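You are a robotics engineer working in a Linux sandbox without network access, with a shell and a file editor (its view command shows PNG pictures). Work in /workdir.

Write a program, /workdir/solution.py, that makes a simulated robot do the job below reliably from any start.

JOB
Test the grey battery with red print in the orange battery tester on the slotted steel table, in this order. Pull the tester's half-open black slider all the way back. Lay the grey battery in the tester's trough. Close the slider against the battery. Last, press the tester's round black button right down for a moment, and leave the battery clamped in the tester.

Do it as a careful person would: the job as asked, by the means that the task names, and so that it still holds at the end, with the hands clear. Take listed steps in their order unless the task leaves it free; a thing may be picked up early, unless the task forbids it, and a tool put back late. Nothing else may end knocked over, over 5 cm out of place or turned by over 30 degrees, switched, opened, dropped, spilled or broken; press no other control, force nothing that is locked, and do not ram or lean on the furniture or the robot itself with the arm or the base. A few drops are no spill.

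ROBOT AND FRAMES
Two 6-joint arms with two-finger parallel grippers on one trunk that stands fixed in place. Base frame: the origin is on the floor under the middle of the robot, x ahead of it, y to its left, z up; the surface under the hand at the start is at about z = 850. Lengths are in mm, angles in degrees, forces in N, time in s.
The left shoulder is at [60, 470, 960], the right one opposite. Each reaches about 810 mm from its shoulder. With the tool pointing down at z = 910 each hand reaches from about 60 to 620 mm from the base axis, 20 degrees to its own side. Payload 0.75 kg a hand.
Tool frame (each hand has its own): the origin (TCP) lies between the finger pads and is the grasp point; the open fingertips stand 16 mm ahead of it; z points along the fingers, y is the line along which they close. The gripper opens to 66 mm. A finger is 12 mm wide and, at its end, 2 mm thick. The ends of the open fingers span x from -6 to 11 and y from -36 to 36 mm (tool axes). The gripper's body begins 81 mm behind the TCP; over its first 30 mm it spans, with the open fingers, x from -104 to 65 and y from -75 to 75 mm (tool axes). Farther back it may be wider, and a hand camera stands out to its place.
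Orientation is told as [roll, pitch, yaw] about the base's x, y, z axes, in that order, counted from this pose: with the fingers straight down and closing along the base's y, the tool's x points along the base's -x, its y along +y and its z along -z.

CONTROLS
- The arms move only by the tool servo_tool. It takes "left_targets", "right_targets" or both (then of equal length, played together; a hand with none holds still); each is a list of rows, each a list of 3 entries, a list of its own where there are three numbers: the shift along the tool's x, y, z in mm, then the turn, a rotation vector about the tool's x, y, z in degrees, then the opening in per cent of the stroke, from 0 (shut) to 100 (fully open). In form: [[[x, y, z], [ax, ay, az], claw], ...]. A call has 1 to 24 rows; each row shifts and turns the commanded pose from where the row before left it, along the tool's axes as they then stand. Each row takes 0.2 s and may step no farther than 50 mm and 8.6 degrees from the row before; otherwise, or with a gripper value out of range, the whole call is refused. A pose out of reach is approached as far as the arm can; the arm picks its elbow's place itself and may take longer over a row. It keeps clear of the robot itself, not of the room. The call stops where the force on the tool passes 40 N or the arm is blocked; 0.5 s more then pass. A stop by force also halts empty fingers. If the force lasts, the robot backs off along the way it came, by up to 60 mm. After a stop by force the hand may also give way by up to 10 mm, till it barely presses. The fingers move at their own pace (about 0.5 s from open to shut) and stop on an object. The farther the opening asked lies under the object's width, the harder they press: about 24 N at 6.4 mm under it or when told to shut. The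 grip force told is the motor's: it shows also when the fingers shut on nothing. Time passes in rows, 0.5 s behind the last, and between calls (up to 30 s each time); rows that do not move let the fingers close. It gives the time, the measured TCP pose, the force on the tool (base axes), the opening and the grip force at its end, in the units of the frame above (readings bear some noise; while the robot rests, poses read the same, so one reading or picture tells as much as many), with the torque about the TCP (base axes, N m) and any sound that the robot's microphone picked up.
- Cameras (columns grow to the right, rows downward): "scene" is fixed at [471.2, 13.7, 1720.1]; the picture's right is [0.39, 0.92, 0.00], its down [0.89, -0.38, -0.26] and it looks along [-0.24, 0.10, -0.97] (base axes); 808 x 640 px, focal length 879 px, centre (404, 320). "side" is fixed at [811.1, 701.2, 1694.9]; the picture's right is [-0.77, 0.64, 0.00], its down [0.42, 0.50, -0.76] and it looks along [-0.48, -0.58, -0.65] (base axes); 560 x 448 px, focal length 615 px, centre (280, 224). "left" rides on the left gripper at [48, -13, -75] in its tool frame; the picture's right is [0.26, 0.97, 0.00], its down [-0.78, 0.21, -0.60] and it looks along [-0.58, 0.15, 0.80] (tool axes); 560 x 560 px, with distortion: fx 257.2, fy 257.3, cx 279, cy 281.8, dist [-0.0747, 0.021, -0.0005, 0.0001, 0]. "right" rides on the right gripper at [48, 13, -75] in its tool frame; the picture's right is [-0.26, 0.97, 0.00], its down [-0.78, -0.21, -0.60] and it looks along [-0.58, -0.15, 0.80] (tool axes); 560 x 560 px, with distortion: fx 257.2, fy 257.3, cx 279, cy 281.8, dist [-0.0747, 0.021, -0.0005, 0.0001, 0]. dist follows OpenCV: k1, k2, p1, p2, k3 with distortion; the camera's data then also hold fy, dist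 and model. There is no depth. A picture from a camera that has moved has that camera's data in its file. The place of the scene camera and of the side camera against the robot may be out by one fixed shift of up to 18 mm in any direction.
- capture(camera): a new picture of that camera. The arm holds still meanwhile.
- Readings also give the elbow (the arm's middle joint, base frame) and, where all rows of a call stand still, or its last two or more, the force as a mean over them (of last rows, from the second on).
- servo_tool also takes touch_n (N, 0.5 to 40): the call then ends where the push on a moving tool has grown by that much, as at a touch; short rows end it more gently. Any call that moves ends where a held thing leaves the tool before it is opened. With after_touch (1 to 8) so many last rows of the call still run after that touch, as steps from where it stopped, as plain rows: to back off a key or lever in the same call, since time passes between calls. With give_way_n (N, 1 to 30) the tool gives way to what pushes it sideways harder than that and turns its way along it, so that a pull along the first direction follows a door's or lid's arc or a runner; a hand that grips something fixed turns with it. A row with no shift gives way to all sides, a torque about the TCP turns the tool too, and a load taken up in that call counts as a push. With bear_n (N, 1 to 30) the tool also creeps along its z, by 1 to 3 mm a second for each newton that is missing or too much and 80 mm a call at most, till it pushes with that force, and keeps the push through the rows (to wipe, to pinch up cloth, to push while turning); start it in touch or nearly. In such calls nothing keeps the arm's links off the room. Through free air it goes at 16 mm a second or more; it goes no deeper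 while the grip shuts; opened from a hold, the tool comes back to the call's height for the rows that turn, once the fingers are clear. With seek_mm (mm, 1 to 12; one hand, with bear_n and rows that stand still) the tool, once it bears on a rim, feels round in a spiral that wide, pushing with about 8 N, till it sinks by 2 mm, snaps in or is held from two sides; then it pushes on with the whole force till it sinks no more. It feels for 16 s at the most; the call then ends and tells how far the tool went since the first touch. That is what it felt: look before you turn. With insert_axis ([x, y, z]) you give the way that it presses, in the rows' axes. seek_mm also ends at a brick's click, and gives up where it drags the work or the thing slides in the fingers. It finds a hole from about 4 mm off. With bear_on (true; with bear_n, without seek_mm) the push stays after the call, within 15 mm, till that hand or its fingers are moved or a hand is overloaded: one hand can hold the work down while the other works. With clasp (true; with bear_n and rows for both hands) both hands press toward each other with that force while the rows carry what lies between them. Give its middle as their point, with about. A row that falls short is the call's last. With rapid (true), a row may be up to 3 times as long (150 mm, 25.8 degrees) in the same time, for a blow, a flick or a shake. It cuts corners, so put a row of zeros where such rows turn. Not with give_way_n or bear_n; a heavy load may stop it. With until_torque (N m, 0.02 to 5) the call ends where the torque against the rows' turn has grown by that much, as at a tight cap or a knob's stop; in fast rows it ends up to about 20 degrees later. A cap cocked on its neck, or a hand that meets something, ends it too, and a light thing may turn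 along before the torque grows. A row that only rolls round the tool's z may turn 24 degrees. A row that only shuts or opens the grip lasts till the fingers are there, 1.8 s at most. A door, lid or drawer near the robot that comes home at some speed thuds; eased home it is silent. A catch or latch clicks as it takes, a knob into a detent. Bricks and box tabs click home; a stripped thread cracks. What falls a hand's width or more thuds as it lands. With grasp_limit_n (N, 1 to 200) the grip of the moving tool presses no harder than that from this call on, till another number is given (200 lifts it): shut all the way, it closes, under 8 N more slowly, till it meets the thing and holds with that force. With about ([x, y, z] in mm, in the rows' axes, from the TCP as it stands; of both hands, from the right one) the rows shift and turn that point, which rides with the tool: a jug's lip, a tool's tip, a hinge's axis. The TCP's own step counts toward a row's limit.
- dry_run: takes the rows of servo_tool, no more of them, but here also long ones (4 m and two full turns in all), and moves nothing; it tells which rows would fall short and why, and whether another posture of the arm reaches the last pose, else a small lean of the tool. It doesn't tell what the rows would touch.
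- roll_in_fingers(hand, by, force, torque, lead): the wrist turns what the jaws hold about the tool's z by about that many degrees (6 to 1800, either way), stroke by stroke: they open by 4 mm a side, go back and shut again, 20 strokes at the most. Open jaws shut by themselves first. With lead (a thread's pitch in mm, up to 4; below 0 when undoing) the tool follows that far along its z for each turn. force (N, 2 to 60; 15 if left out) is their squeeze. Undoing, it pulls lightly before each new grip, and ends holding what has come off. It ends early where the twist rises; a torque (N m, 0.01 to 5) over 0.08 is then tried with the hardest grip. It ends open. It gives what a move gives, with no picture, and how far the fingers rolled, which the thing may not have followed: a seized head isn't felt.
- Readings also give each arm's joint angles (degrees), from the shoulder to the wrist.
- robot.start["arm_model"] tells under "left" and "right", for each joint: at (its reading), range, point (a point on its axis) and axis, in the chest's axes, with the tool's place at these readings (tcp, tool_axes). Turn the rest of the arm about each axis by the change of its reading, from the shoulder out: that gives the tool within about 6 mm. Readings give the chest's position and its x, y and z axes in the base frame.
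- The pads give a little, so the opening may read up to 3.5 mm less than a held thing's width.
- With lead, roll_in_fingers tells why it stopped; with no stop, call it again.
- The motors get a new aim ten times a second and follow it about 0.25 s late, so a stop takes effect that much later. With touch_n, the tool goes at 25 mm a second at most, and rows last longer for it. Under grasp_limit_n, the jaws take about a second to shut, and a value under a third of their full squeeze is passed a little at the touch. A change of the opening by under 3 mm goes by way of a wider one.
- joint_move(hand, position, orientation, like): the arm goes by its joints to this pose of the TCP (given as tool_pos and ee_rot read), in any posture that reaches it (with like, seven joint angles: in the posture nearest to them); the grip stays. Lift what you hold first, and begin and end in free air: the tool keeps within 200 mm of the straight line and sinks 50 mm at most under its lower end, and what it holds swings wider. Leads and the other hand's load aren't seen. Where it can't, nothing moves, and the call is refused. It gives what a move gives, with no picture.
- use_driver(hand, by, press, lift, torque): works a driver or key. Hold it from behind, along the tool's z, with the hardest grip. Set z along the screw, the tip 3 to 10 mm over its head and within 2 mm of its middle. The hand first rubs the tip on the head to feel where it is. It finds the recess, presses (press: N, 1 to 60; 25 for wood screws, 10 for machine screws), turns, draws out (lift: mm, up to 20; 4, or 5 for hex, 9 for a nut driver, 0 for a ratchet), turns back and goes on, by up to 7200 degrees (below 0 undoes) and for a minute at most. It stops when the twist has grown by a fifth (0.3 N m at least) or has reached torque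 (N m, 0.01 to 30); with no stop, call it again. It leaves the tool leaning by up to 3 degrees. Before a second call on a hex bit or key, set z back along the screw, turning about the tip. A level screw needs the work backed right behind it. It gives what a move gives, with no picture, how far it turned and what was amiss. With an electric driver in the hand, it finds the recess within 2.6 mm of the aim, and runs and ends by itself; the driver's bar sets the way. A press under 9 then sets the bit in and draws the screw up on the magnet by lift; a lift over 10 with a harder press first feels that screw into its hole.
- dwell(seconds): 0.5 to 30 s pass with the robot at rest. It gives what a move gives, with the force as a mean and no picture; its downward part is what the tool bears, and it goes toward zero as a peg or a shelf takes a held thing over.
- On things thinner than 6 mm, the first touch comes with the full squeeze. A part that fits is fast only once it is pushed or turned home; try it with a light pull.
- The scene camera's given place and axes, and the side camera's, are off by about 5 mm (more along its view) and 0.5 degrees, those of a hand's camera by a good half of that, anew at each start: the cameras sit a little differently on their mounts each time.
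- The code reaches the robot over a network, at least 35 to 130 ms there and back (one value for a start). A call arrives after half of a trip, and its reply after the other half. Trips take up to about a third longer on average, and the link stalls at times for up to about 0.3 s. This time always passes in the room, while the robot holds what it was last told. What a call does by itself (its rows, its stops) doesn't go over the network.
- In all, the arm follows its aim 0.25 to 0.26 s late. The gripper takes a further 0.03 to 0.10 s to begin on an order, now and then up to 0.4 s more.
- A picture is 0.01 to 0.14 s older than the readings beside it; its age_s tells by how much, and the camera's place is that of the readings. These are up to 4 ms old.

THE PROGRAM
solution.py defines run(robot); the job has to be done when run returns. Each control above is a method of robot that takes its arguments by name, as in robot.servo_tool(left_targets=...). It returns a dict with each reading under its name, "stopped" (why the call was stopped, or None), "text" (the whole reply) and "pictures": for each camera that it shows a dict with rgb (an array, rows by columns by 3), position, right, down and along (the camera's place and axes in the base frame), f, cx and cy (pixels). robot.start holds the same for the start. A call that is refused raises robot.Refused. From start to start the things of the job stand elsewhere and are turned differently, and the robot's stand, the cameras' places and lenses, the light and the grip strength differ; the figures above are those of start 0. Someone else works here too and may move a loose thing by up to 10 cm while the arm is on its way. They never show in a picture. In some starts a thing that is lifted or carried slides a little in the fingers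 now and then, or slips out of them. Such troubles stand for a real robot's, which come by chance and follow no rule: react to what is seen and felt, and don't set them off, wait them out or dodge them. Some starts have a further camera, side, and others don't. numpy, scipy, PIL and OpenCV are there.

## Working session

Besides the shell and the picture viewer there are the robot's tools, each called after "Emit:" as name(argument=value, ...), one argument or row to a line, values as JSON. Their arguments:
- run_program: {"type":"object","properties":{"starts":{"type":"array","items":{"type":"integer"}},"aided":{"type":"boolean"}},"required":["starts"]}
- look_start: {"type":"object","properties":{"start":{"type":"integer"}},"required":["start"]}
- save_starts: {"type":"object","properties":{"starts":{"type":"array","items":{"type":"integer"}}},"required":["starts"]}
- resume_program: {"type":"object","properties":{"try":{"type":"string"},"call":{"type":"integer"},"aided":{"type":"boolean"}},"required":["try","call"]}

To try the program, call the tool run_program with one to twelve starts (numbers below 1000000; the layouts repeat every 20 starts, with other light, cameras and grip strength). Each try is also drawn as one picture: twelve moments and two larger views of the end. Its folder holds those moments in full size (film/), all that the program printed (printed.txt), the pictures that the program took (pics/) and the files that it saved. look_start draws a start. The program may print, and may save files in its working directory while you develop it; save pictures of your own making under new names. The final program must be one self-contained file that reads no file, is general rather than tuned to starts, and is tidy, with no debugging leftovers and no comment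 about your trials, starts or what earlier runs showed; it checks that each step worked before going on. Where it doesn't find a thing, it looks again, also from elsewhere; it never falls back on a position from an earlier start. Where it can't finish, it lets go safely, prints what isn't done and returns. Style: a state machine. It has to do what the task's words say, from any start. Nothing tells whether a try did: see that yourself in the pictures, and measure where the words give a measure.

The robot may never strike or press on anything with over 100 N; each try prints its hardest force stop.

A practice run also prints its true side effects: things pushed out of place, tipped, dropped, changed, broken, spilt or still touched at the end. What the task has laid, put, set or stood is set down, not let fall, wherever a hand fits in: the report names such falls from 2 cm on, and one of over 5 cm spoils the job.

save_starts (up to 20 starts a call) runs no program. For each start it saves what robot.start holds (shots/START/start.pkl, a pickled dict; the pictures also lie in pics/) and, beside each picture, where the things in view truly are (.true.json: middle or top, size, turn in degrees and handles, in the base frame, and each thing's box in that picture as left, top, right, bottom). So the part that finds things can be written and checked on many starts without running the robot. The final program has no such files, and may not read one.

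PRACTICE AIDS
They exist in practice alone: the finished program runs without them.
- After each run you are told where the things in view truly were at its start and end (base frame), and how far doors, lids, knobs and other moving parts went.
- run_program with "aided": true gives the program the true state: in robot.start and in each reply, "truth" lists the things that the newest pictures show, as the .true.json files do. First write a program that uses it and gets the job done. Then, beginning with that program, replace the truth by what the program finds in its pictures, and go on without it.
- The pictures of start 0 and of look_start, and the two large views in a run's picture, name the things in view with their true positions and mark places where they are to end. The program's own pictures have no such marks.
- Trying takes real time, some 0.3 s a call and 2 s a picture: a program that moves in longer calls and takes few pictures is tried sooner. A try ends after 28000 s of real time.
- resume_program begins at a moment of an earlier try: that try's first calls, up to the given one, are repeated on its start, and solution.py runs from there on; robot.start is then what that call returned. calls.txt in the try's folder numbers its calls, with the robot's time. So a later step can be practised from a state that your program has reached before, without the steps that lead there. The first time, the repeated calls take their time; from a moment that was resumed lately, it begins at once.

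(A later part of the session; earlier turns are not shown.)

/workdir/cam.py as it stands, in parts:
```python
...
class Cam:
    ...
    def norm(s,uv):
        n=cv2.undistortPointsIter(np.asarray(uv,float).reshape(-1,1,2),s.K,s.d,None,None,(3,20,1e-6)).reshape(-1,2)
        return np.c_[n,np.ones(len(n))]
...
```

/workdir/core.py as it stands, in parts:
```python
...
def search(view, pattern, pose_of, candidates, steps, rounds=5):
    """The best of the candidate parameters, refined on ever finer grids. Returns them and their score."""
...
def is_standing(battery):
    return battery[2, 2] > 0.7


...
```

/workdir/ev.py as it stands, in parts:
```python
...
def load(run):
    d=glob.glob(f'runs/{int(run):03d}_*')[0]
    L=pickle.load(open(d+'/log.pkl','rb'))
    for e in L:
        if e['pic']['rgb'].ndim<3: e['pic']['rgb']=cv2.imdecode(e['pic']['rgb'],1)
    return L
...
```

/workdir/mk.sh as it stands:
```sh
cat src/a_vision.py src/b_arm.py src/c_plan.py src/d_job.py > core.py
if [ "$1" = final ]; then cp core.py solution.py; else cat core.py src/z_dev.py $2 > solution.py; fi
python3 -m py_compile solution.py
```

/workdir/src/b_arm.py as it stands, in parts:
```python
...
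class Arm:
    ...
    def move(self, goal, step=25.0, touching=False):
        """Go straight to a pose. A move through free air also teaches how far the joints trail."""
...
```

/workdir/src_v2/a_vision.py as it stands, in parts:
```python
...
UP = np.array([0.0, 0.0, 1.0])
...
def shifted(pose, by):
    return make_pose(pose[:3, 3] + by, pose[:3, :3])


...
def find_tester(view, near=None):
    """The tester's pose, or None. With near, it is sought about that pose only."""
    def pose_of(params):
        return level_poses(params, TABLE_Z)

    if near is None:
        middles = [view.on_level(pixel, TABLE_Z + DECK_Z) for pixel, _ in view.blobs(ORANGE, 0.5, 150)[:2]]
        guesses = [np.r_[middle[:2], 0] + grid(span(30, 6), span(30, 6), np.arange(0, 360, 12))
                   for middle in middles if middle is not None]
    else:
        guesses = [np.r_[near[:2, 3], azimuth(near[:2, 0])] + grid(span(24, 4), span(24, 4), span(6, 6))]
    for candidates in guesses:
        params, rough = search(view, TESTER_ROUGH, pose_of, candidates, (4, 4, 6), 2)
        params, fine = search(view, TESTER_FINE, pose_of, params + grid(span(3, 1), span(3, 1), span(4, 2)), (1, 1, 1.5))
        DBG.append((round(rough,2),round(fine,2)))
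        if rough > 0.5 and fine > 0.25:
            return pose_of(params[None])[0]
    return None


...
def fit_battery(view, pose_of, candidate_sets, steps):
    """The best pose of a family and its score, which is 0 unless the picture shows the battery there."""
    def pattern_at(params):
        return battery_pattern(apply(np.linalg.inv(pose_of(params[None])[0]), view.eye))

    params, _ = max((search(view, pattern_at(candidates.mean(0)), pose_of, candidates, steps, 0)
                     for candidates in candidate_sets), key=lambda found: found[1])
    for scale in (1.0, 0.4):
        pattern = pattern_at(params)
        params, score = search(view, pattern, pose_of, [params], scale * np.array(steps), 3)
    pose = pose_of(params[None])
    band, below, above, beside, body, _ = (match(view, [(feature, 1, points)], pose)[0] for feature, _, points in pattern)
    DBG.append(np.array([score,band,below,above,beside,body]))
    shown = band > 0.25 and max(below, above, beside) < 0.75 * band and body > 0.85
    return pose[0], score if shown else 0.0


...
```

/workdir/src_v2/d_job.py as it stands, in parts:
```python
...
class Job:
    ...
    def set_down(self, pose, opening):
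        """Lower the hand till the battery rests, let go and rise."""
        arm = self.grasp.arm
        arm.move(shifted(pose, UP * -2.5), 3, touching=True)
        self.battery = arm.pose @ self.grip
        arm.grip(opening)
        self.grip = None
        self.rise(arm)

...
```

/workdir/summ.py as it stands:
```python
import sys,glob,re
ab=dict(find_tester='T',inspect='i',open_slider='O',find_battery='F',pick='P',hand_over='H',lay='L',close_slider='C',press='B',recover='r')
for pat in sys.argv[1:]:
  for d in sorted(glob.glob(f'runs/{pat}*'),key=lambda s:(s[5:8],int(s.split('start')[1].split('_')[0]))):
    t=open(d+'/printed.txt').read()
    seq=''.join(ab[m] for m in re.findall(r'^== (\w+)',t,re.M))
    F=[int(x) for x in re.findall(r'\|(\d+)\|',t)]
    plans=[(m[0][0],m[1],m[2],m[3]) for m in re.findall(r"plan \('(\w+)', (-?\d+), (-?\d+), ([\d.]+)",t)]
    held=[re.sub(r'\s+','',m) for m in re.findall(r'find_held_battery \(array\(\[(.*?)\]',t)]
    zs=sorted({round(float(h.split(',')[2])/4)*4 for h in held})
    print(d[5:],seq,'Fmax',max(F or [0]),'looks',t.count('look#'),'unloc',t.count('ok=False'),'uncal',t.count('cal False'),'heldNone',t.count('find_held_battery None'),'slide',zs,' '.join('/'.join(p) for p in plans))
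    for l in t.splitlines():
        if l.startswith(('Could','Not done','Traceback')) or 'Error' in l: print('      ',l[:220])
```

```bash
cd /workdir && ls shots/0 shots/0/pics; python3 - <<'E'
import json,glob,collections
c=collections.Counter()
for s in range(20):
    f=glob.glob(f'shots/{s}/pics/*scene.true.json')[0]
    t=json.load(open(f)); t=t.get('things',t) if isinstance(t,dict) else t
    side=bool(glob.glob(f'shots/{s}/pics/*side.png'))
    b=[x for x in t if x['name']=='zinc carbon battery']
    te=[x for x in t if x['name']=='battery tester']
    print(s,side,b and b[0]['centre'],te and te[0]['centre'],[x['name'] for x in t if 'tester' not in x['name'] and 'zinc' not in x['name']])
print(b)
E
cat t8.py t9.py
```

```text
shots/0:
pics
start.pkl

shots/0/pics:
000_left.json
000_left.png
000_left.true.json
000_right.json
000_right.png
000_right.true.json
000_scene.json
000_scene.png
000_scene.true.json
000_side.json
000_side.png
000_side.true.json
0 True [454.0, 218.0, 875.0] [380.0, -30.0, 874.0] ['battery test button', 'alkaline battery', 'alkaline battery', 'light meter switch', 'rechargeable battery', 'rechargeable battery', 'battery tray', 'light meter', 'alkaline battery', 'torch bulb', 'blackened torch bulb', 'torch bulb']
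1 True [476.0, 173.0, 875.0] [380.0, -30.0, 874.0] ['battery test button', 'light meter switch', 'light meter', 'alkaline battery', 'alkaline battery', 'rechargeable battery', 'rechargeable battery', 'battery tray', 'blackened torch bulb', 'alkaline battery']
2 True [415.0, 194.0, 875.0] [430.0, -80.0, 874.0] ['battery test button', 'light meter switch', 'alkaline battery', 'light meter', 'alkaline battery', 'rechargeable battery', 'rechargeable battery']
3 True [322.0, 129.0, 875.0] [430.0, -30.0, 874.0] ['battery test button', 'alkaline battery', 'alkaline battery', 'light meter switch', 'rechargeable battery', 'rechargeable battery', 'battery tray', 'light meter', 'alkaline battery']
4 True [438.0, 19.0, 875.0] [430.0, -130.0, 874.0] ['battery test button', 'light meter switch', 'light meter', 'alkaline battery', 'alkaline battery', 'rechargeable battery', 'rechargeable battery', 'battery tray', 'alkaline battery']
5 True [457.0, 246.0, 875.0] [430.0, -30.0, 874.0] ['battery test button', 'alkaline battery', 'alkaline battery', 'light meter switch', 'rechargeable battery', 'rechargeable battery', 'battery tray', 'light meter', 'alkaline battery']
6 True [356.0, 54.0, 875.0] [430.0, -130.0, 874.0] ['battery test button', 'alkaline battery', 'alkaline battery', 'rechargeable battery', 'rechargeable battery', 'battery tray', 'light meter switch', 'alkaline battery']
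7 True [346.0, 98.0, 875.0] [380.0, -80.0, 874.0] ['battery test button', 'light meter switch', 'light meter', 'alkaline battery', 'alkaline battery', 'rechargeable battery', 'rechargeable battery', 'battery tray', 'alkaline battery', 'blackened torch bulb', 'bulb rack', 'torch bulb']
8 True [350.0, 88.0, 875.0] [380.0, -80.0, 874.0] ['battery test button', 'light meter switch', 'light meter', 'alkaline battery', 'alkaline battery', 'rechargeable battery', 'rechargeable battery', 'battery tray', 'alkaline battery', 'blackened torch bulb']
9 True [403.0, 131.0, 875.0] [430.0, -80.0, 874.0] ['battery test button', 'light meter switch', 'alkaline battery', 'alkaline battery', 'light meter', 'rechargeable battery', 'rechargeable battery', 'battery tray', 'alkaline battery']
10 True [309.0, 198.0, 875.0] [380.0, -30.0, 874.0] ['battery test button', 'light meter switch', 'alkaline battery', 'alkaline battery', 'light meter', 'rechargeable battery', 'rechargeable battery', 'battery tray', 'alkaline battery']
11 True [483.0, 108.0, 875.0] [380.0, -130.0, 874.0] ['battery test button', 'light meter switch', 'light meter', 'alkaline battery', 'alkaline battery', 'rechargeable battery', 'rechargeable battery', 'battery tray', 'alkaline battery', 'blackened torch bulb', 'bulb rack', 'torch bulb']
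12 True [343.0, 105.0, 875.0] [380.0, -80.0, 874.0] ['battery test button', 'alkaline battery', 'alkaline battery', 'light meter switch', 'rechargeable battery', 'rechargeable battery', 'battery tray', 'light meter', 'alkaline battery']
13 True [322.0, 121.0, 875.0] [380.0, -80.0, 874.0] ['battery test button', 'light meter switch', 'light meter', 'alkaline battery', 'alkaline battery', 'rechargeable battery', 'rechargeable battery', 'battery tray', 'blackened torch bulb', 'alkaline battery', 'bulb rack', 'torch bulb']
14 True [482.0, 224.0, 875.0] [380.0, -30.0, 874.0] ['battery test button', 'alkaline battery', 'alkaline battery', 'light meter switch', 'rechargeable battery', 'rechargeable battery', 'battery tray', 'light meter', 'alkaline battery', 'torch bulb']
15 True [400.0, 203.0, 875.0] [380.0, -80.0, 874.0] ['battery test button', 'light meter switch', 'alkaline battery', 'alkaline battery', 'light meter', 'rechargeable battery', 'rechargeable battery', 'battery tray', 'alkaline battery', 'blackened torch bulb', 'torch bulb', 'bulb rack']
16 True [429.0, 52.0, 875.0] [380.0, -130.0, 874.0] ['battery test button', 'alkaline battery', 'alkaline battery', 'rechargeable battery', 'rechargeable battery', 'battery tray', 'light meter switch', 'alkaline battery', 'light meter']
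17 True [432.0, 137.0, 875.0] [380.0, -80.0, 874.0] ['battery test button', 'alkaline battery', 'alkaline battery', 'light meter switch', 'rechargeable battery', 'rechargeable battery', 'battery tray', 'light meter', 'alkaline battery', 'torch bulb', 'torch bulb', 'blackened torch bulb']
18 True [298.0, 121.0, 875.0] [380.0, -30.0, 874.0] ['battery test button', 'light meter switch', 'alkaline battery', 'alkaline battery', 'light meter', 'rechargeable battery', 'rechargeable battery', 'battery tray', 'alkaline battery']
19 True [357.0, 105.0, 875.0] [380.0, -80.0, 874.0] ['battery test button', 'light meter switch', 'light meter', 'alkaline battery', 'alkaline battery', 'rechargeable battery', 'rechargeable battery', 'battery tray', 'alkaline battery', 'blackened torch bulb', 'bulb rack', 'torch bulb']
[{'name': 'zinc carbon battery', 'centre': [357.0, 105.0, 875.0], 'size': [26.0, 26.0, 50.0], 'yaw': -19.0, 'tilt': 0, 'foot_top_z': [850.0, 900.0], 'box': [375, 507, 401, 527]}]
from ev import *
import sys, multiprocessing as mp, json
cv2.setNumThreads(1)
def work(d):
    out=[]
    L=pickle.load(open(d+'/log.pkl','rb'))
    T=[e['tester'] for e in L if e['tester'] is not None][3]
    for i,e in enumerate(L):
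        if e['truth'] is None or e['grip'] is not None or e['width']<40: continue
        b=thing(e,'zinc carbon battery')
        if e['by'][-1]=='settle' and e['tool'][2,3]<915: continue
        e['pic']['rgb']=cv2.imdecode(e['pic']['rgb'],1); v=view(e)
        cands=[]; f=core.fit_battery
        def g(*a,**k):
            r=f(*a,**k); cands.append((r[0],r[1],core.DBG[-1])); return r
        core.fit_battery=g
        pose,score=core.find_battery(v,T if e['tester'] is None else e['tester'],T[:3,3],600); core.fit_battery=f
        out.append(dict(d=d,i=i,b=b,pose=pose,score=score,cands=cands,eye=v.eye,by=e['by'],hand=e['hand']))
    return out
if __name__=='__main__':
    ds=[d for p in sys.argv[1:] for d in sorted(glob.glob(f'runs/{p}_*'))]
    with mp.Pool(2) as p: R=sum(p.map(work,ds),[])
    pickle.dump(R,open('v/R.pkl','wb'))
from ev import *
R=pickle.load(open('v/R.pkl','rb'))
hit=miss=0;S=[]
for r in R:
    b=r['b']; ok=b is not None and r['score'] and np.linalg.norm(r['pose'][:3,3]-b['centre'])<24 and is_standing(r['pose'])==(b['tilt']<30)
    if ok: hit+=1; S.append(r['score'])
    elif r['score']:
        best=[c for c in r['cands'] if c[1]==r['score']][0]
        print('FALSE',r['d'][5:],r['i'],r['by'][-2:],r['pose'][:3,3],r['pose'][:3,2],best[2],b and b['centre'],'dist',round(np.linalg.norm(r['pose'][:3,3]-r['eye'])))
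    elif b is not None:
        miss+=1
        if r['by'][-1] not in('cruise','settle') or 'pick' in r['by'][-2:]:
            c=[c for c in r['cands'] if np.linalg.norm(c[0][:3,3]-b['centre'])<24]
            if r['by'][-1]!='view_tester' or b['tilt']>30: print('miss',r['d'][5:],r['i'],r['by'][-2:],np.round(b['centre']-r['eye']),c and max(c,key=lambda c:c[2][0])[2])
print(hit,miss,np.percentile(S,[0,5,25,50,100]))
```

```bash
cd /workdir && cat > t13.py <<'E'
from ev import *
R=pickle.load(open('v/R.pkl','rb'))
T=[];F=[]
for r in R:
    b=r['b']
    for pose,sc,d in r['cands']:
        score,band,below,above,beside,body=d
        if not(band>0.25 and max(below,above,beside)<0.75*band): continue
        true=b is not None and np.linalg.norm(pose[:3,3]-b['centre'])<24 and is_standing(pose)==(b['tilt']<30)
        near=b is not None and np.linalg.norm(pose[:3,3]-b['centre'])<60
        row=(r['d'][5:],r['i'],is_standing(pose),pose[:3,3].round(),d.round(2),round(np.linalg.norm(pose[:3,3]-r['eye'])))
        if true: T.append(row)
        elif not near: F.append(row)
print(len(T),'true body',np.percentile([t[4][5] for t in T],[0,1,5,25,50]).round(2).tolist(),'score',np.percentile([t[4][0] for t in T],[0,1,5,25,50]).round(2).tolist())
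np.set_printoptions(precision=2)
for t in sorted(T,key=lambda t:t[4][5])[:8]: print('T',t)
print(len(F))
for t in sorted(F,key=lambda t:-t[4][0])[:25]: print('F',t)
E
python3 t13.py | sed 's/array//g; s/np.True_/S/; s/np.False_/L/; s/  */ /g'
```

```text
177 true body [0.63, 0.73, 0.81, 0.89, 0.93] score [0.66, 0.75, 0.84, 1.03, 1.19]
T ('008_start2', 43, L, ([452., -76., 885.]), ([0.66, 0.33, 0.2 , 0.05, 0. , 0.63]), 239)
T ('008_start11', 12, S, ([487., 111., 875.]), ([0.84, 0.4 , 0.09, 0.09, 0. , 0.71]), 342)
T ('008_start10', 63, L, ([395., -38., 885.]), ([0.76, 0.29, 0.06, 0.07, 0.03, 0.73]), 134)
T ('008_start10', 63, L, ([395., -38., 885.]), ([0.76, 0.29, 0.06, 0.07, 0.03, 0.73]), 134)
T ('008_start10', 63, L, ([395., -38., 885.]), ([0.76, 0.29, 0.06, 0.08, 0.03, 0.74]), 134)
T ('007_start7', 14, S, ([340., 87., 875.]), ([0.81, 0.29, 0.03, 0.05, 0. , 0.75]), 203)
T ('008_start11', 49, L, ([ 407., -111., 885.]), ([0.71, 0.27, 0.15, 0.02, 0. , 0.75]), 308)
T ('007_start6', 41, L, ([ 436., -117., 885.]), ([1.09, 0.57, 0.02, 0.05, 0. , 0.77]), 314)
19
F ('008_start8', 13, S, ([ 870., -174., 875.]), ([1. , 0.71, 0.25, 0.39, 0.19, 0.97]), 682)
F ('008_start11', 27, S, ([899., -30., 875.]), ([0.83, 0.27, 0.07, 0.06, 0.1 , 0.98]), 653)
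F ('008_start11', 2, S, ([827., 79., 875.]), ([0.82, 0.36, 0.11, 0.24, 0.09, 0.99]), 638)
F ('008_start11', 14, S, ([825., 80., 875.]), ([0.82, 0.32, 0.07, 0.17, 0.1 , 0.98]), 450)
F ('007_start3', 20, S, ([681., -36., 875.]), ([0.8 , 0.25, 0.07, 0.03, 0.04, 0.93]), 486)
F ('007_start3', 19, S, ([689., -37., 875.]), ([0.79, 0.3 , 0.1 , 0.08, 0.08, 0.92]), 498)
F ('008_start11', 29, L, ([442., 94., 863.]), ([0.79, 0.37, 0.25, 0.11, 0.01, 0.89]), 204)
F ('007_start3', 25, S, ([875., 128., 875.]), ([0.78, 0.27, 0.07, 0.17, 0.11, 1. ]), 700)
F ('008_start11', 23, S, ([ 654., -125., 875.]), ([0.77, 0.39, 0.15, 0.23, 0.23, 0.93]), 524)
F ('008_start11', 23, S, ([652., -53., 875.]), ([0.76, 0.28, 0.1 , 0.13, 0.13, 0.94]), 483)
F ('007_start3', 23, S, ([703., -41., 875.]), ([0.74, 0.27, 0.1 , 0.18, 0.12, 0.9 ]), 574)
F ('008_start11', 15, S, ([ 656., -120., 875.]), ([0.74, 0.37, 0.17, 0.18, 0.17, 0.86]), 394)
F ('008_start11', 16, S, ([664., -76., 875.]), ([0.74, 0.33, 0.18, 0.17, 0.14, 0.93]), 369)
F ('007_start3', 19, L, ([286., 181., 863.]), ([0.73, 0.28, 0.18, 0.16, 0.12, 0.95]), 178)
F ('007_start7', 14, S, ([635., -52., 875.]), ([0.72, 0.25, 0.06, 0.15, 0.03, 0.88]), 394)
F ('008_start11', 24, S, ([ 660., -128., 875.]), ([0.71, 0.29, 0.14, 0.17, 0.18, 0.93]), 614)
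F ('008_start11', 2, S, ([873., 42., 875.]), ([0.68, 0.28, 0.09, 0.15, 0.18, 0.88]), 686)
F ('007_start3', 10, L, ([477., -50., 885.]), ([0.64, 0.25, 0.01, 0. , 0.1 , 0.64]), 184)
F ('007_start3', 2, L, ([332., 285., 863.]), ([0.62, 0.29, 0.16, 0.17, 0.14, 0.77]), 268)
```

```bash
cd /workdir && for d in runs/007* runs/008*; do grep -v 'look#\|  move\|  grip' $d/printed.txt | grep -A1 '== lay' | grep find_tester | sed 's/array//g; s/  */ /g'; done; echo; cat runs/007*/printed.txt runs/008*/printed.txt | grep '> find_tester' | sed 's/.*\[array(\[//; s/\])\]//; s/ //g' | sort | awk -F, '{printf "%s/%s ", $1,$2}' | cut -c1-1500
```

```text
 > find_tester (([379.46, -28.16]), -0.3) [([0.67, 0.55])]
 > find_tester (([430.99, -30.54]), 0.0) [([0.51, 0.49])]
 > find_tester (([ 419.05, -139.64]), -0.4) [([0.73, 0.59])]
 > find_tester (([370.32, -89.4 ]), 0.1) [([0.73, 0.6 ])]
 > find_tester None [([0.45, 0.46])]
 > find_tester (([382.33, -31.74]), -1.6) [([0.67, 0.54])]
 > find_tester (([ 383.63, -129.09]), -1.0) [([0.52, 0.5 ])]
 > find_tester (([379.85, -78.24]), -0.6) [([0.65, 0.6 ])]
 > find_tester (([427.26, -86.85]), -0.8) [([0.67, 0.58])]
 > find_tester (([427.12, -31.9 ]), -0.8) [([0.64, 0.56])]
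 > find_tester (([376.65, -87.53]), -0.2) [([0.66, 0.58])]
 > find_tester (([432.61, -94.76]), -0.2) [([0.65, 0.55])]

0.3/0.09 0.3/0.09 0.45/0.46 0.49/0.18 0.51/0.49 0.52/0.5 0.64/0.56 0.65/0.55 0.65/0.6 0.66/0.58 0.67/0.51 0.67/0.54 0.67/0.55 0.67/0.58 0.73/0.17 0.73/0.17 0.73/0.59 0.73/0.6 0.74/0.19 0.74/0.19 0.74/0.27 0.74/0.27 0.74/0.47 0.76/0.67 0.77/0.37 0.77/0.37 0.78/0.3 0.78/0.3 0.78/0.69 0.79/0.69 0.79/0.72 0.8/0.27 0.8/0.27 0.8/0.66 0.8/0.67 0.81/0.32 0.81/0.32 0.81/0.67 0.81/0.69 0.81/0.7 0.81/0.74 0.82/0.48 0.82/0.67 0.82/0.68 0.82/0.68 0.82/0.69 0.82/0.73 0.83/0.28 0.83/0.28 0.83/0.32 0.83/0.32 0.83/0.69 0.83/0.71 0.84/0.63 0.85/0.39 0.85/0.39 0.85/0.42 0.85/0.62 0.85/0.67 0.85/0.68 0.85/0.71 0.86/0.65 0.86/0.65 0.86/0.68 0.86/0.69 0.86/0.69 0.86/0.69 0.86/0.71 0.87/0.43 0.87/0.43 0.87/0.67 0.87/0.68 0.87/0.68 0.87/0.68 0.87/0.71 0.87/0.71 0.88/0.65 0.88/0.66 0.88/0.67 0.88/0.7 0.88/0.71 0.88/0.71 0.88/0.72 0.89/0.67 0.89/0.67 0.89/0.68 0.89/0.68 0.89/0.68 0.89/0.73 0.9/0.43 0.9/0.47 0.9/0.67 0.9/0.68 0.9/0.68 0.9/0.68 0.9/0.69 0.9/0.69 0.9/0.69 0.9/0.73 0.91/0.68 0.91/0.68 0.91/0.69 0.91/0.69 0.91/0.69 0.91/0.7 0.91/0.73 0.92/0.47 0.92/0.47 0.92/0.53 0.92/0.53 0.92/0.54 0.92/0.54 0.92/0.55 0.92/0.57 0.92/0.57 0.92/0.66 0.92/0.67 0.92/0.67 0.92/0.69 0.92/0.7 0.92/0.7 0.92/0.7 0.92/0.71 0.92/0.71 0.92/0.72 0.93/0.56 0.93/0.68 0.93/0.68 0.93/0.68 0.93/0.7 0.93/0.7 0.93/0.71 0.93/0.72 0.93/0.72 0.93/0.73 0.94/0.54 0.94/0.68 0.94/0.68 0.94/0.69 0.94/0.7 0.94/0.7 0.94/0.7 0.94/0.7 0.94/0.71 0.94/0.71 0.94/0.72 0.94/0.73 0.95/0.7 0.95/0.72 0.95/0.74 0.95/0.76 0.96/0.57 
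```

```bash
cd /workdir && python3 - <<'E'
p='src/a_vision.py'; s=open(p).read()
s=s.replace("if rough > 0.5 and fine > 0.25:","if fine > 0.25 and rough + fine > 0.8:")
s=s.replace("shown = band > 0.25 and max(below, above, beside) < 0.75 * band and body > 0.85","shown = score > 0.75 and band > 0.25 and body > 0.72 and max(below, above, beside) < 0.75 * band")
open(p,'w').write(s)
p='src/d_job.py'; s=open(p).read()
s=s.replace("arm.move(shifted(pose, UP * -2.5), 3, touching=True)","arm.move(shifted(pose, UP * -4.5), 3, touching=True)")
open(p,'w').write(s)
E
sh mk.sh
```

```text
(no output)
```

Emit:
run_program(
  starts=[13,14,15,16,17,18,19,21],
  aided=true,
)

```text
start 13: the program ran to its end; ended at 192 s after 136 calls; force stops 0; side effects: none; picture: runs/009_start13/film.png
truly, at the start (base frame, mm): tester contact slider middle [392.0, -105.0, 890.0], slid to 13.0 (shut 0.0, open 30.0); zinc carbon battery middle [322.0, 121.0, 875.0], turned -142.0 degrees; battery tester trough top [392.0, -67.0, 872.0], turned -90.0 degrees; battery test button middle [354.0, -115.0, 876.0], slid to -0.0 (shut 0.0, open 3.0); battery tester middle [380.0, -80.0, 874.0], turned -90.0 degrees; light meter switch middle [556.0, -332.0, 923.0], turned to -18.0 degrees (shut -18.0, open 18.0); light meter middle [595.0, -300.0, 878.0], turned -90.0 degrees; alkaline battery middle [543.0, 51.0, 879.0], turned -115.0 degrees; alkaline battery middle [543.0, 108.0, 879.0], turned -140.0 degrees; rechargeable battery middle [595.0, 49.0, 879.0], turned -65.0 degrees; rechargeable battery middle [595.0, 106.0, 879.0], turned -90.0 degrees; battery tray middle [595.0, 80.0, 858.0], turned -88.0 degrees; blackened torch bulb middle [715.0, -100.0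, 869.0], turned -90.0 degrees; alkaline battery middle [647.0, 104.0, 879.0], turned -40.0 degrees; bulb rack middle [715.0, -80.0, 858.0], turned -90.0 degrees; torch bulb middle [715.0, -60.0, 869.0], turned -90.0 degrees
truly, at the end (base frame, mm): tester contact slider middle [393.0, -93.0, 890.0], slid to 0.0 (shut 0.0, open 30.0); zinc carbon battery middle [394.0, -61.0, 885.0], turned 0.0 degrees; battery tester trough top [393.0, -68.0, 872.0], turned -90.0 degrees; battery test button middle [355.0, -115.0, 876.0], slid to -0.0 (shut 0.0, open 3.0); light meter switch middle [556.0, -332.0, 923.0], turned to -18.0 degrees (shut -18.0, open 18.0); light meter middle [595.0, -300.0, 878.0], turned -90.0 degrees; battery tester middle [381.0, -81.0, 874.0], turned -90.0 degrees; limit switch roller lever middle [643.0, 465.0, 876.0], turned to -0.0 degrees (shut 0.0, open 9.0); alkaline battery middle [543.0, 108.0, 879.0], turned -140.0 degrees; rechargeable battery middle [595.0, 106.0, 879.0], turned -90.0 degrees; alkaline battery middle [543.0, 51.0, 879.0], turned -115.0 degrees; sprung fixture plate middle [674.0, 595.0, 907.0], slid to -0.0 (shut 0.0, open 4.0)
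truly, parts that move: tester contact slider slides from 0 (shut) to 30 (open) mm: 13 at the start, -0 to 30 on the way, 0 at the end; battery test button slides from 0 (shut) to 3 (open) mm: -0 at the start, -0 to 3 on the way, -0 at the end; light meter switch turns from -18 (shut) to 18 (open) degrees: -18 at the start, -18 to -18 on the way, -18 at the end; green torch switch slides from 0 (shut) to 7 (open) mm: 0 at the start, 0 to 0 on the way, 0 at the end; limit switch roller lever turns from 0 (shut) to 9 (open) degrees: -0 at the start, -0 to -0 on the way, -0 at the end; sprung fixture plate slides from 0 (shut) to 4 (open) mm: -0 at the start, -0 to -0 on the way, -0 at the end

start 14: the program ran to its end; ended at 171 s after 120 calls; force stops 0; side effects: none; picture: runs/009_start14/film.png
truly, at the start (base frame, mm): tester contact slider middle [393.0, -55.0, 890.0], slid to 13.0 (shut 0.0, open 30.0); zinc carbon battery middle [482.0, 224.0, 875.0], turned -78.0 degrees; battery tester trough top [393.0, -17.0, 872.0], turned -90.0 degrees; battery test button middle [355.0, -65.0, 876.0], slid to -0.0 (shut 0.0, open 3.0); battery tester middle [380.0, -30.0, 874.0], turned -90.0 degrees; alkaline battery middle [543.0, 158.0, 879.0], turned -140.0 degrees; alkaline battery middle [543.0, 101.0, 879.0], turned -115.0 degrees; light meter switch middle [556.0, -282.0, 923.0], turned to -18.0 degrees (shut -18.0, open 18.0); rechargeable battery middle [595.0, 156.0, 879.0], turned -90.0 degrees; rechargeable battery middle [595.0, 99.0, 879.0], turned -65.0 degrees; battery tray middle [595.0, 130.0, 858.0], turned -88.0 degrees; light meter middle [595.0, -250.0, 878.0], turned -90.0 degrees; alkaline battery middle [647.0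, 154.0, 879.0], turned -40.0 degrees; torch bulb middle [715.0, 30.0, 869.0], turned -90.0 degrees
truly, at the end (base frame, mm): tester contact slider middle [388.0, -42.0, 890.0], slid to 0.0 (shut 0.0, open 30.0); zinc carbon battery middle [391.0, -10.0, 885.0], turned -179.0 degrees; battery tester trough top [388.0, -17.0, 872.0], turned -89.0 degrees; battery test button middle [351.0, -65.0, 876.0], slid to -0.0 (shut 0.0, open 3.0); light meter switch middle [556.0, -282.0, 923.0], turned to -18.0 degrees (shut -18.0, open 18.0); light meter middle [595.0, -250.0, 878.0], turned -90.0 degrees; alkaline battery middle [543.0, 158.0, 879.0], turned -140.0 degrees; limit switch roller lever middle [643.0, 516.0, 876.0], turned to -0.0 degrees (shut 0.0, open 9.0); rechargeable battery middle [595.0, 156.0, 879.0], turned -90.0 degrees; alkaline battery middle [543.0, 101.0, 879.0], turned -115.0 degrees; battery tester middle [376.0, -30.0, 874.0], turned -89.0 degrees; battery tray middle [595.0, 130.0, 858.0], turned -88.0 degrees; torch head middle [673.0, 577.0, 901.0], turned -90.0 degrees; rechargeable battery middle [595.0, 99.0, 879.0], turned -65.0 degrees; alkaline battery middle [647.0, 154.0, 879.0], turned -40.0 degrees
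truly, parts that move: tester contact slider slides from 0 (shut) to 30 (open) mm: 13 at the start, -0 to 30 on the way, 0 at the end; battery test button slides from 0 (shut) to 3 (open) mm: -0 at the start, -0 to 3 on the way, -0 at the end; light meter switch turns from -18 (shut) to 18 (open) degrees: -18 at the start, -18 to -18 on the way, -18 at the end; limit switch roller lever turns from 0 (shut) to 9 (open) degrees: -0 at the start, -0 to -0 on the way, -0 at the end

start 15: the program ran to its end; ended at 163 s after 120 calls; force stops 0; side effects: none; picture: runs/009_start15/film.png
truly, at the start (base frame, mm): tester contact slider middle [392.0, -105.0, 890.0], slid to 13.0 (shut 0.0, open 30.0); zinc carbon battery middle [400.0, 203.0, 875.0], turned -169.0 degrees; battery tester trough top [392.0, -67.0, 872.0], turned -90.0 degrees; battery test button middle [354.0, -115.0, 876.0], slid to -0.0 (shut 0.0, open 3.0); battery tester middle [380.0, -80.0, 874.0], turned -90.0 degrees; light meter switch middle [556.0, -332.0, 923.0], turned to -18.0 degrees (shut -18.0, open 18.0); alkaline battery middle [543.0, 108.0, 879.0], turned -140.0 degrees; alkaline battery middle [543.0, 51.0, 879.0], turned -115.0 degrees; light meter middle [595.0, -300.0, 878.0], turned -90.0 degrees; rechargeable battery middle [595.0, 106.0, 879.0], turned -90.0 degrees; rechargeable battery middle [595.0, 49.0, 879.0], turned -65.0 degrees; battery tray middle [595.0, 80.0, 858.0], turned -88.0 degrees; alkaline battery middle [647.0, 104.0, 879.0], turned -40.0 degrees; blackened torch bulb middle [715.0, -100.0, 869.0], turned -90.0 degrees; torch bulb middle [715.0, -60.0, 869.0], turned -90.0 degrees; bulb rack middle [715.0, -80.0, 858.0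], turned -90.0 degrees
truly, at the end (base frame, mm): tester contact slider middle [391.0, -91.0, 890.0], slid to 0.0 (shut 0.0, open 30.0); zinc carbon battery middle [392.0, -59.0, 885.0], turned 0.0 degrees; battery tester trough top [390.0, -67.0, 872.0], turned -90.0 degrees; battery test button middle [353.0, -115.0, 876.0], slid to -0.0 (shut 0.0, open 3.0); light meter switch middle [556.0, -332.0, 923.0], turned to -18.0 degrees (shut -18.0, open 18.0); light meter middle [595.0, -300.0, 878.0], turned -90.0 degrees; battery tester middle [378.0, -80.0, 874.0], turned -90.0 degrees; limit switch roller lever middle [643.0, 465.0, 876.0], turned to -0.0 degrees (shut 0.0, open 9.0); alkaline battery middle [543.0, 108.0, 879.0], turned -140.0 degrees; torch head middle [673.0, 526.0, 901.0], turned -90.0 degrees; rechargeable battery middle [595.0, 106.0, 879.0], turned -90.0 degrees; sprung fixture plate middle [674.0, 595.0, 907.0], slid to -0.0 (shut 0.0, open 4.0); alkaline battery middle [543.0, 51.0, 879.0], turned -115.0 degrees
truly, parts that move: tester contact slider slides from 0 (shut) to 30 (open) mm: 13 at the start, -0 to 30 on the way, 0 at the end; battery test button slides from 0 (shut) to 3 (open) mm: -0 at the start, -0 to 3 on the way, -0 at the end; light meter switch turns from -18 (shut) to 18 (open) degrees: -18 at the start, -18 to -18 on the way, -18 at the end; limit switch roller lever turns from 0 (shut) to 9 (open) degrees: -0 at the start, -0 to -0 on the way, -0 at the end; sprung fixture plate slides from 0 (shut) to 4 (open) mm: -0 at the start, -0 to -0 on the way, -0 at the end

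start 16: the program ran to its end; ended at 120 s after 86 calls; force stops 0; side effects: none; picture: runs/009_start16/film.png
truly, at the start (base frame, mm): tester contact slider middle [393.0, -155.0, 890.0], slid to 13.0 (shut 0.0, open 30.0); zinc carbon battery middle [429.0, 52.0, 875.0], turned -166.0 degrees; battery tester trough top [393.0, -117.0, 872.0], turned -90.0 degrees; battery test button middle [355.0, -165.0, 876.0], slid to -0.0 (shut 0.0, open 3.0); battery tester middle [380.0, -130.0, 874.0], turned -90.0 degrees; alkaline battery middle [543.0, 58.0, 879.0], turned -140.0 degrees; alkaline battery middle [543.0, 1.0, 879.0], turned -115.0 degrees; rechargeable battery middle [595.0, 56.0, 879.0], turned -90.0 degrees; rechargeable battery middle [595.0, -1.0, 879.0], turned -65.0 degrees; battery tray middle [595.0, 30.0, 858.0], turned -88.0 degrees; light meter switch middle [556.0, -382.0, 923.0], turned to -18.0 degrees (shut -18.0, open 18.0); alkaline battery middle [647.0, 54.0, 879.0], turned -40.0 degrees; light meter middle [595.0, -350.0, 878.0], turned -90.0 degrees
truly, at the end (base frame, mm): tester contact slider middle [395.0, -140.0, 890.0], slid to 0.0 (shut 0.0, open 30.0); zinc carbon battery middle [395.0, -109.0, 885.0], turned -1.0 degrees; battery tester trough top [395.0, -116.0, 872.0], turned -91.0 degrees; battery test button middle [357.0, -163.0, 876.0], slid to -0.0 (shut 0.0, open 3.0); light meter switch middle [556.0, -382.0, 923.0], turned to -18.0 degrees (shut -18.0, open 18.0); battery tester middle [382.0, -128.0, 874.0], turned -91.0 degrees; light meter middle [595.0, -350.0, 878.0], turned -90.0 degrees; limit switch roller lever middle [643.0, 416.0, 876.0], turned to -0.0 degrees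 (shut 0.0, open 9.0); black torch switch middle [670.0, 565.0, 1031.0], slid to -0.0 (shut 0.0, open 7.0); torch head middle [673.0, 477.0, 901.0], turned -90.0 degrees; optical fibre middle [700.0, 348.0, 910.0]; torch barrel middle [688.0, 571.0, 1012.0], turned -81.0 degrees; sprung fixture plate middle [674.0, 545.0, 907.0], slid to -0.0 (shut 0.0, open 4.0); optical fibre middle [658.0, 609.0, 956.0]; alkaline battery middle [543.0, 58.0, 879.0], turned -140.0 degrees
truly, parts that move: tester contact slider slides from 0 (shut) to 30 (open) mm: 13 at the start, -0 to 30 on the way, 0 at the end; battery test button slides from 0 (shut) to 3 (open) mm: -0 at the start, -0 to 3 on the way, -0 at the end; light meter switch turns from -18 (shut) to 18 (open) degrees: -18 at the start, -18 to -18 on the way, -18 at the end; limit switch roller lever turns from 0 (shut) to 9 (open) degrees: -0 at the start, -0 to -0 on the way, -0 at the end; black torch switch slides from 0 (shut) to 7 (open) mm: -0 at the start, -0 to -0 on the way, -0 at the end; sprung fixture plate slides from 0 (shut) to 4 (open) mm: -0 at the start, -0 to -0 on the way, -0 at the end

start 17: the program ran to its end; ended at 164 s after 120 calls; force stops 0; side effects: none; picture: runs/009_start17/film.png
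truly, at the start (base frame, mm): tester contact slider middle [393.0, -105.0, 890.0], slid to 13.0 (shut 0.0, open 30.0); zinc carbon battery middle [432.0, 137.0, 875.0], turned -180.0 degrees; battery tester trough top [393.0, -67.0, 872.0], turned -90.0 degrees; battery test button middle [355.0, -115.0, 876.0], slid to -0.0 (shut 0.0, open 3.0); alkaline battery middle [543.0, 108.0, 879.0], turned -140.0 degrees; battery tester middle [380.0, -80.0, 874.0], turned -90.0 degrees; alkaline battery middle [543.0, 51.0, 879.0], turned -115.0 degrees; light meter switch middle [556.0, -332.0, 923.0], turned to -18.0 degrees (shut -18.0, open 18.0); rechargeable battery middle [595.0, 106.0, 879.0], turned -90.0 degrees; rechargeable battery middle [595.0, 49.0, 879.0], turned -65.0 degrees; battery tray middle [595.0, 80.0, 858.0], turned -88.0 degrees; light meter middle [595.0, -300.0, 878.0], turned -90.0 degrees; alkaline battery middle [647.0, 104.0, 879.0], turned -40.0 degrees; torch bulb middle [715.0, -20.0, 869.0], turned -90.0 degrees; torch bulb middle [715.0, -60.0, 869.0], turned -90.0 degrees; blackened torch bulb middle [715.0, -100.0, 869.0], turned -90.0 degrees
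truly, at the end (base frame, mm): tester contact slider middle [394.0, -93.0, 890.0], slid to 0.0 (shut 0.0, open 30.0); zinc carbon battery middle [393.0, -61.0, 885.0], turned 0.0 degrees; battery tester trough top [393.0, -68.0, 872.0], turned -90.0 degrees; battery test button middle [356.0, -116.0, 876.0], slid to -0.0 (shut 0.0, open 3.0); light meter switch middle [556.0, -332.0, 923.0], turned to -18.0 degrees (shut -18.0, open 18.0); light meter middle [595.0, -300.0, 878.0], turned -90.0 degrees; battery tester middle [381.0, -81.0, 874.0], turned -90.0 degrees; limit switch roller lever middle [643.0, 466.0, 876.0], turned to -0.0 degrees (shut 0.0, open 9.0); alkaline battery middle [543.0, 108.0, 879.0], turned -140.0 degrees; torch head middle [673.0, 527.0, 901.0], turned -90.0 degrees; rechargeable battery middle [595.0, 106.0, 879.0], turned -90.0 degrees; alkaline battery middle [543.0, 51.0, 879.0], turned -115.0 degrees; sprung fixture plate middle [674.0, 595.0, 907.0], slid to -0.0 (shut 0.0, open 4.0)
truly, parts that move: tester contact slider slides from 0 (shut) to 30 (open) mm: 13 at the start, -0 to 30 on the way, 0 at the end; battery test button slides from 0 (shut) to 3 (open) mm: -0 at the start, -0 to 3 on the way, -0 at the end; light meter switch turns from -18 (shut) to 18 (open) degrees: -18 at the start, -18 to -18 on the way, -18 at the end; limit switch roller lever turns from 0 (shut) to 9 (open) degrees: -0 at the start, -0 to -0 on the way, -0 at the end; sprung fixture plate slides from 0 (shut) to 4 (open) mm: -0 at the start, -0 to -0 on the way, -0 at the end

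start 18: the program ran to its end; ended at 170 s after 124 calls; force stops 0; side effects: none; picture: runs/009_start18/film.png
truly, at the start (base frame, mm): tester contact slider middle [393.0, -55.0, 890.0], slid to 13.0 (shut 0.0, open 30.0); zinc carbon battery middle [298.0, 121.0, 875.0], turned -23.0 degrees; battery tester trough top [393.0, -17.0, 872.0], turned -90.0 degrees; battery test button middle [355.0, -65.0, 876.0], slid to -0.0 (shut 0.0, open 3.0); battery tester middle [380.0, -30.0, 874.0], turned -90.0 degrees; light meter switch middle [556.0, -282.0, 923.0], turned to -18.0 degrees (shut -18.0, open 18.0); alkaline battery middle [543.0, 101.0, 879.0], turned -115.0 degrees; alkaline battery middle [543.0, 158.0, 879.0], turned -140.0 degrees; light meter middle [595.0, -250.0, 878.0], turned -90.0 degrees; rechargeable battery middle [595.0, 99.0, 879.0], turned -65.0 degrees; rechargeable battery middle [595.0, 156.0, 879.0], turned -90.0 degrees; battery tray middle [595.0, 130.0, 858.0], turned -88.0 degrees; alkaline battery middle [647.0, 154.0, 879.0], turned -40.0 degrees
truly, at the end (base frame, mm): tester contact slider middle [393.0, -44.0, 890.0], slid to 0.0 (shut 0.0, open 30.0); zinc carbon battery middle [393.0, -12.0, 885.0], turned 180.0 degrees; battery tester trough top [393.0, -19.0, 872.0], turned -90.0 degrees; battery test button middle [355.0, -67.0, 876.0], slid to -0.0 (shut 0.0, open 3.0); light meter switch middle [556.0, -282.0, 923.0], turned to -18.0 degrees (shut -18.0, open 18.0); light meter middle [595.0, -250.0, 878.0], turned -90.0 degrees; alkaline battery middle [543.0, 158.0, 879.0], turned -140.0 degrees; battery tester middle [381.0, -32.0, 874.0], turned -90.0 degrees; rechargeable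 battery middle [595.0, 156.0, 879.0], turned -90.0 degrees; alkaline battery middle [543.0, 101.0, 879.0], turned -115.0 degrees; optical fibre middle [700.0, 448.0, 910.0]; battery tray middle [595.0, 130.0, 858.0], turned -88.0 degrees; rechargeable battery middle [595.0, 99.0, 879.0], turned -65.0 degrees; alkaline battery middle [647.0, 154.0, 879.0], turned -40.0 degrees
truly, parts that move: tester contact slider slides from 0 (shut) to 30 (open) mm: 13 at the start, -0 to 30 on the way, 0 at the end; battery test button slides from 0 (shut) to 3 (open) mm: -0 at the start, -0 to 3 on the way, -0 at the end; light meter switch turns from -18 (shut) to 18 (open) degrees: -18 at the start, -18 to -18 on the way, -18 at the end; limit switch roller lever turns from 0 (shut) to 9 (open) degrees: -0 at the start, -0 to -0 on the way, -0 at the end

start 19: the program ran to its end; ended at 122 s after 86 calls; force stops 0; side effects: none; picture: runs/009_start19/film.png
truly, at the start (base frame, mm): tester contact slider middle [392.0, -105.0, 890.0], slid to 13.0 (shut 0.0, open 30.0); zinc carbon battery middle [357.0, 105.0, 875.0], turned -19.0 degrees; battery tester trough top [392.0, -67.0, 872.0], turned -90.0 degrees; battery test button middle [354.0, -115.0, 876.0], slid to -0.0 (shut 0.0, open 3.0); battery tester middle [380.0, -80.0, 874.0], turned -90.0 degrees; light meter switch middle [556.0, -332.0, 923.0], turned to -18.0 degrees (shut -18.0, open 18.0); light meter middle [595.0, -300.0, 878.0], turned -90.0 degrees; alkaline battery middle [543.0, 51.0, 879.0], turned -115.0 degrees; alkaline battery middle [543.0, 108.0, 879.0], turned -140.0 degrees; rechargeable battery middle [595.0, 49.0, 879.0], turned -65.0 degrees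; rechargeable battery middle [595.0, 106.0, 879.0], turned -90.0 degrees; battery tray middle [595.0, 80.0, 858.0], turned -88.0 degrees; alkaline battery middle [647.0, 104.0, 879.0], turned -40.0 degrees; blackened torch bulb middle [715.0, -100.0, 869.0], turned -90.0 degrees; bulb rack middle [715.0, -80.0, 858.0], turned -90.0 degrees; torch bulb middle [715.0, -60.0, 869.0], turned -90.0 degrees
truly, at the end (base frame, mm): tester contact slider middle [394.0, -89.0, 890.0], slid to 0.0 (shut 0.0, open 30.0); zinc carbon battery middle [395.0, -58.0, 885.0], turned -180.0 degrees; battery tester trough top [394.0, -65.0, 872.0], turned -90.0 degrees; battery test button middle [356.0, -113.0, 876.0], slid to -0.0 (shut 0.0, open 3.0); light meter switch middle [556.0, -332.0, 923.0], turned to -18.0 degrees (shut -18.0, open 18.0); light meter middle [595.0, -300.0, 878.0], turned -90.0 degrees; battery tester middle [381.0, -78.0, 874.0], turned -90.0 degrees; alkaline battery middle [543.0, 108.0, 879.0], turned -140.0 degrees; optical fibre middle [700.0, 398.0, 910.0]; torch head middle [673.0, 526.0, 901.0], turned -90.0 degrees; rechargeable battery middle [595.0, 106.0, 879.0], turned -90.0 degrees; sprung fixture plate middle [674.0, 595.0, 907.0], slid to -0.0 (shut 0.0, open 4.0); alkaline battery middle [543.0, 51.0, 879.0], turned -115.0 degrees; torch barrel middle [688.0, 620.0, 1012.0], turned -81.0 degrees; optical fibre middle [659.0, 659.0, 956.0]
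truly, parts that move: tester contact slider slides from 0 (shut) to 30 (open) mm: 13 at the start, -0 to 30 on the way, 0 at the end; battery test button slides from 0 (shut) to 3 (open) mm: -0 at the start, -0 to 3 on the way, -0 at the end; light meter switch turns from -18 (shut) to 18 (open) degrees: -18 at the start, -18 to -18 on the way, -18 at the end; limit switch roller lever turns from 0 (shut) to 9 (open) degrees: -0 at the start, -0 to -0 on the way, -0 at the end; sprung fixture plate slides from 0 (shut) to 4 (open) mm: -0 at the start, -0 to -0 on the way, -0 at the end

start 21: the program ran to its end; ended at 169 s after 127 calls; force stops 0; side effects: none; picture: runs/009_start21/film.png
truly, at the start (base frame, mm): tester contact slider middle [392.0, -55.0, 890.0], slid to 13.0 (shut 0.0, open 30.0); zinc carbon battery middle [476.0, 173.0, 875.0], turned -129.0 degrees; battery tester trough top [392.0, -17.0, 872.0], turned -90.0 degrees; battery test button middle [354.0, -65.0, 876.0], slid to -0.0 (shut 0.0, open 3.0); battery tester middle [380.0, -30.0, 874.0], turned -90.0 degrees; alkaline battery middle [543.0, 101.0, 879.0], turned -115.0 degrees; alkaline battery middle [543.0, 158.0, 879.0], turned -140.0 degrees; light meter switch middle [556.0, -282.0, 923.0], turned to -18.0 degrees (shut -18.0, open 18.0); rechargeable battery middle [595.0, 99.0, 879.0], turned -65.0 degrees; rechargeable battery middle [595.0, 156.0, 879.0], turned -90.0 degrees; battery tray middle [595.0, 130.0, 858.0], turned -88.0 degrees; light meter middle [595.0, -250.0, 878.0], turned -90.0 degrees; alkaline battery middle [647.0, 154.0, 879.0], turned -40.0 degrees; blackened torch bulb middle [715.0, -50.0, 869.0], turned -90.0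 degrees; torch bulb middle [715.0, 30.0, 869.0], turned -90.0 degrees; torch bulb middle [715.0, -10.0, 869.0], turned -90.0 degrees
truly, at the end (base frame, mm): tester contact slider middle [393.0, -42.0, 890.0], slid to 0.0 (shut 0.0, open 30.0); zinc carbon battery middle [393.0, -10.0, 885.0], turned -180.0 degrees; battery tester trough top [393.0, -17.0, 872.0], turned -90.0 degrees; battery test button middle [355.0, -65.0, 876.0], slid to -0.0 (shut 0.0, open 3.0); light meter switch middle [556.0, -282.0, 923.0], turned to -18.0 degrees (shut -18.0, open 18.0); light meter middle [595.0, -250.0, 878.0], turned -90.0 degrees; alkaline battery middle [543.0, 158.0, 879.0], turned -140.0 degrees; rechargeable battery middle [595.0, 156.0, 879.0], turned -90.0 degrees; alkaline battery middle [543.0, 101.0, 879.0], turned -115.0 degrees; battery tester middle [380.0, -30.0, 874.0], turned -90.0 degrees; limit switch roller lever middle [643.0, 515.0, 876.0], turned to -0.0 degrees (shut 0.0, open 9.0); battery tray middle [595.0, 130.0, 858.0], turned -88.0 degrees; rechargeable battery middle [595.0, 99.0, 879.0], turned -65.0 degrees; alkaline battery middle [647.0, 154.0, 879.0], turned -40.0 degrees; torch head middle [673.0, 576.0, 901.0], turned -90.0 degrees
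truly, parts that move: tester contact slider slides from 0 (shut) to 30 (open) mm: 13 at the start, -0 to 30 on the way, 0 at the end; battery test button slides from 0 (shut) to 3 (open) mm: -0 at the start, -0 to 3 on the way, -0 at the end; light meter switch turns from -18 (shut) to 18 (open) degrees: -18 at the start, -18 to -18 on the way, -18 at the end; limit switch roller lever turns from 0 (shut) to 9 (open) degrees: -0 at the start, -0 to -0 on the way, -0 at the end
```

```bash
cd /workdir && python3 summ.py 009; grep -h 'look#' runs/009*/printed.txt | python3 -c "
import sys,re,numpy as np
J=[np.array(re.search(r'jump \[(.*?)\]',l).group(1).split(),float) for l in sys.stdin if not re.search(r'look#[01] ',l)]
n=np.linalg.norm(np.array(J)[:,:2],axis=1); print(len(n),np.sort(n)[-8:].round(1))"
```

```text
009_start13 TiOiFPPHFPLiCiBir Fmax 23 looks 52 unloc 0 uncal 0 heldNone 0 slide [-4, 0] r/35/106/0.45 l/90/-45/0.52 r/35/22/0.33
009_start14 TiOiFPHFPLiCiBir Fmax 25 looks 45 unloc 0 uncal 0 heldNone 0 slide [-4, 0] l/90/-31/0.96 r/35/33/0.64
009_start15 TiOiFPHFPLiCiBir Fmax 21 looks 45 unloc 0 uncal 0 heldNone 0 slide [0] l/90/-39/0.51 r/35/23/0.2
009_start16 TiOiFPLiCiBir Fmax 23 looks 32 unloc 0 uncal 0 heldNone 0 slide [0] r/35/15/0.22
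009_start17 TiOiFPHFPLiCiBir Fmax 24 looks 45 unloc 0 uncal 0 heldNone 0 slide [-8, -4, 0] l/75/-42/0.48 r/35/22/0.26
009_start18 TiOiFPHFPLiCiBir Fmax 27 looks 47 unloc 0 uncal 0 heldNone 0 slide [0] l/90/-55/0.73 r/35/98/0.59
009_start19 TiOiFPLiCiBir Fmax 23 looks 32 unloc 0 uncal 0 heldNone 0 slide [0] r/35/23/0.36
009_start21 TiOiFPHFPPLiCiBir Fmax 28 looks 48 unloc 0 uncal 0 heldNone 0 slide [-8, -4, 0] l/75/-35/0.84 r/35/32/0.57 r/35/11/1.12
330 [1.6 1.6 1.8 2.  2.1 2.3 2.4 2.6]
```

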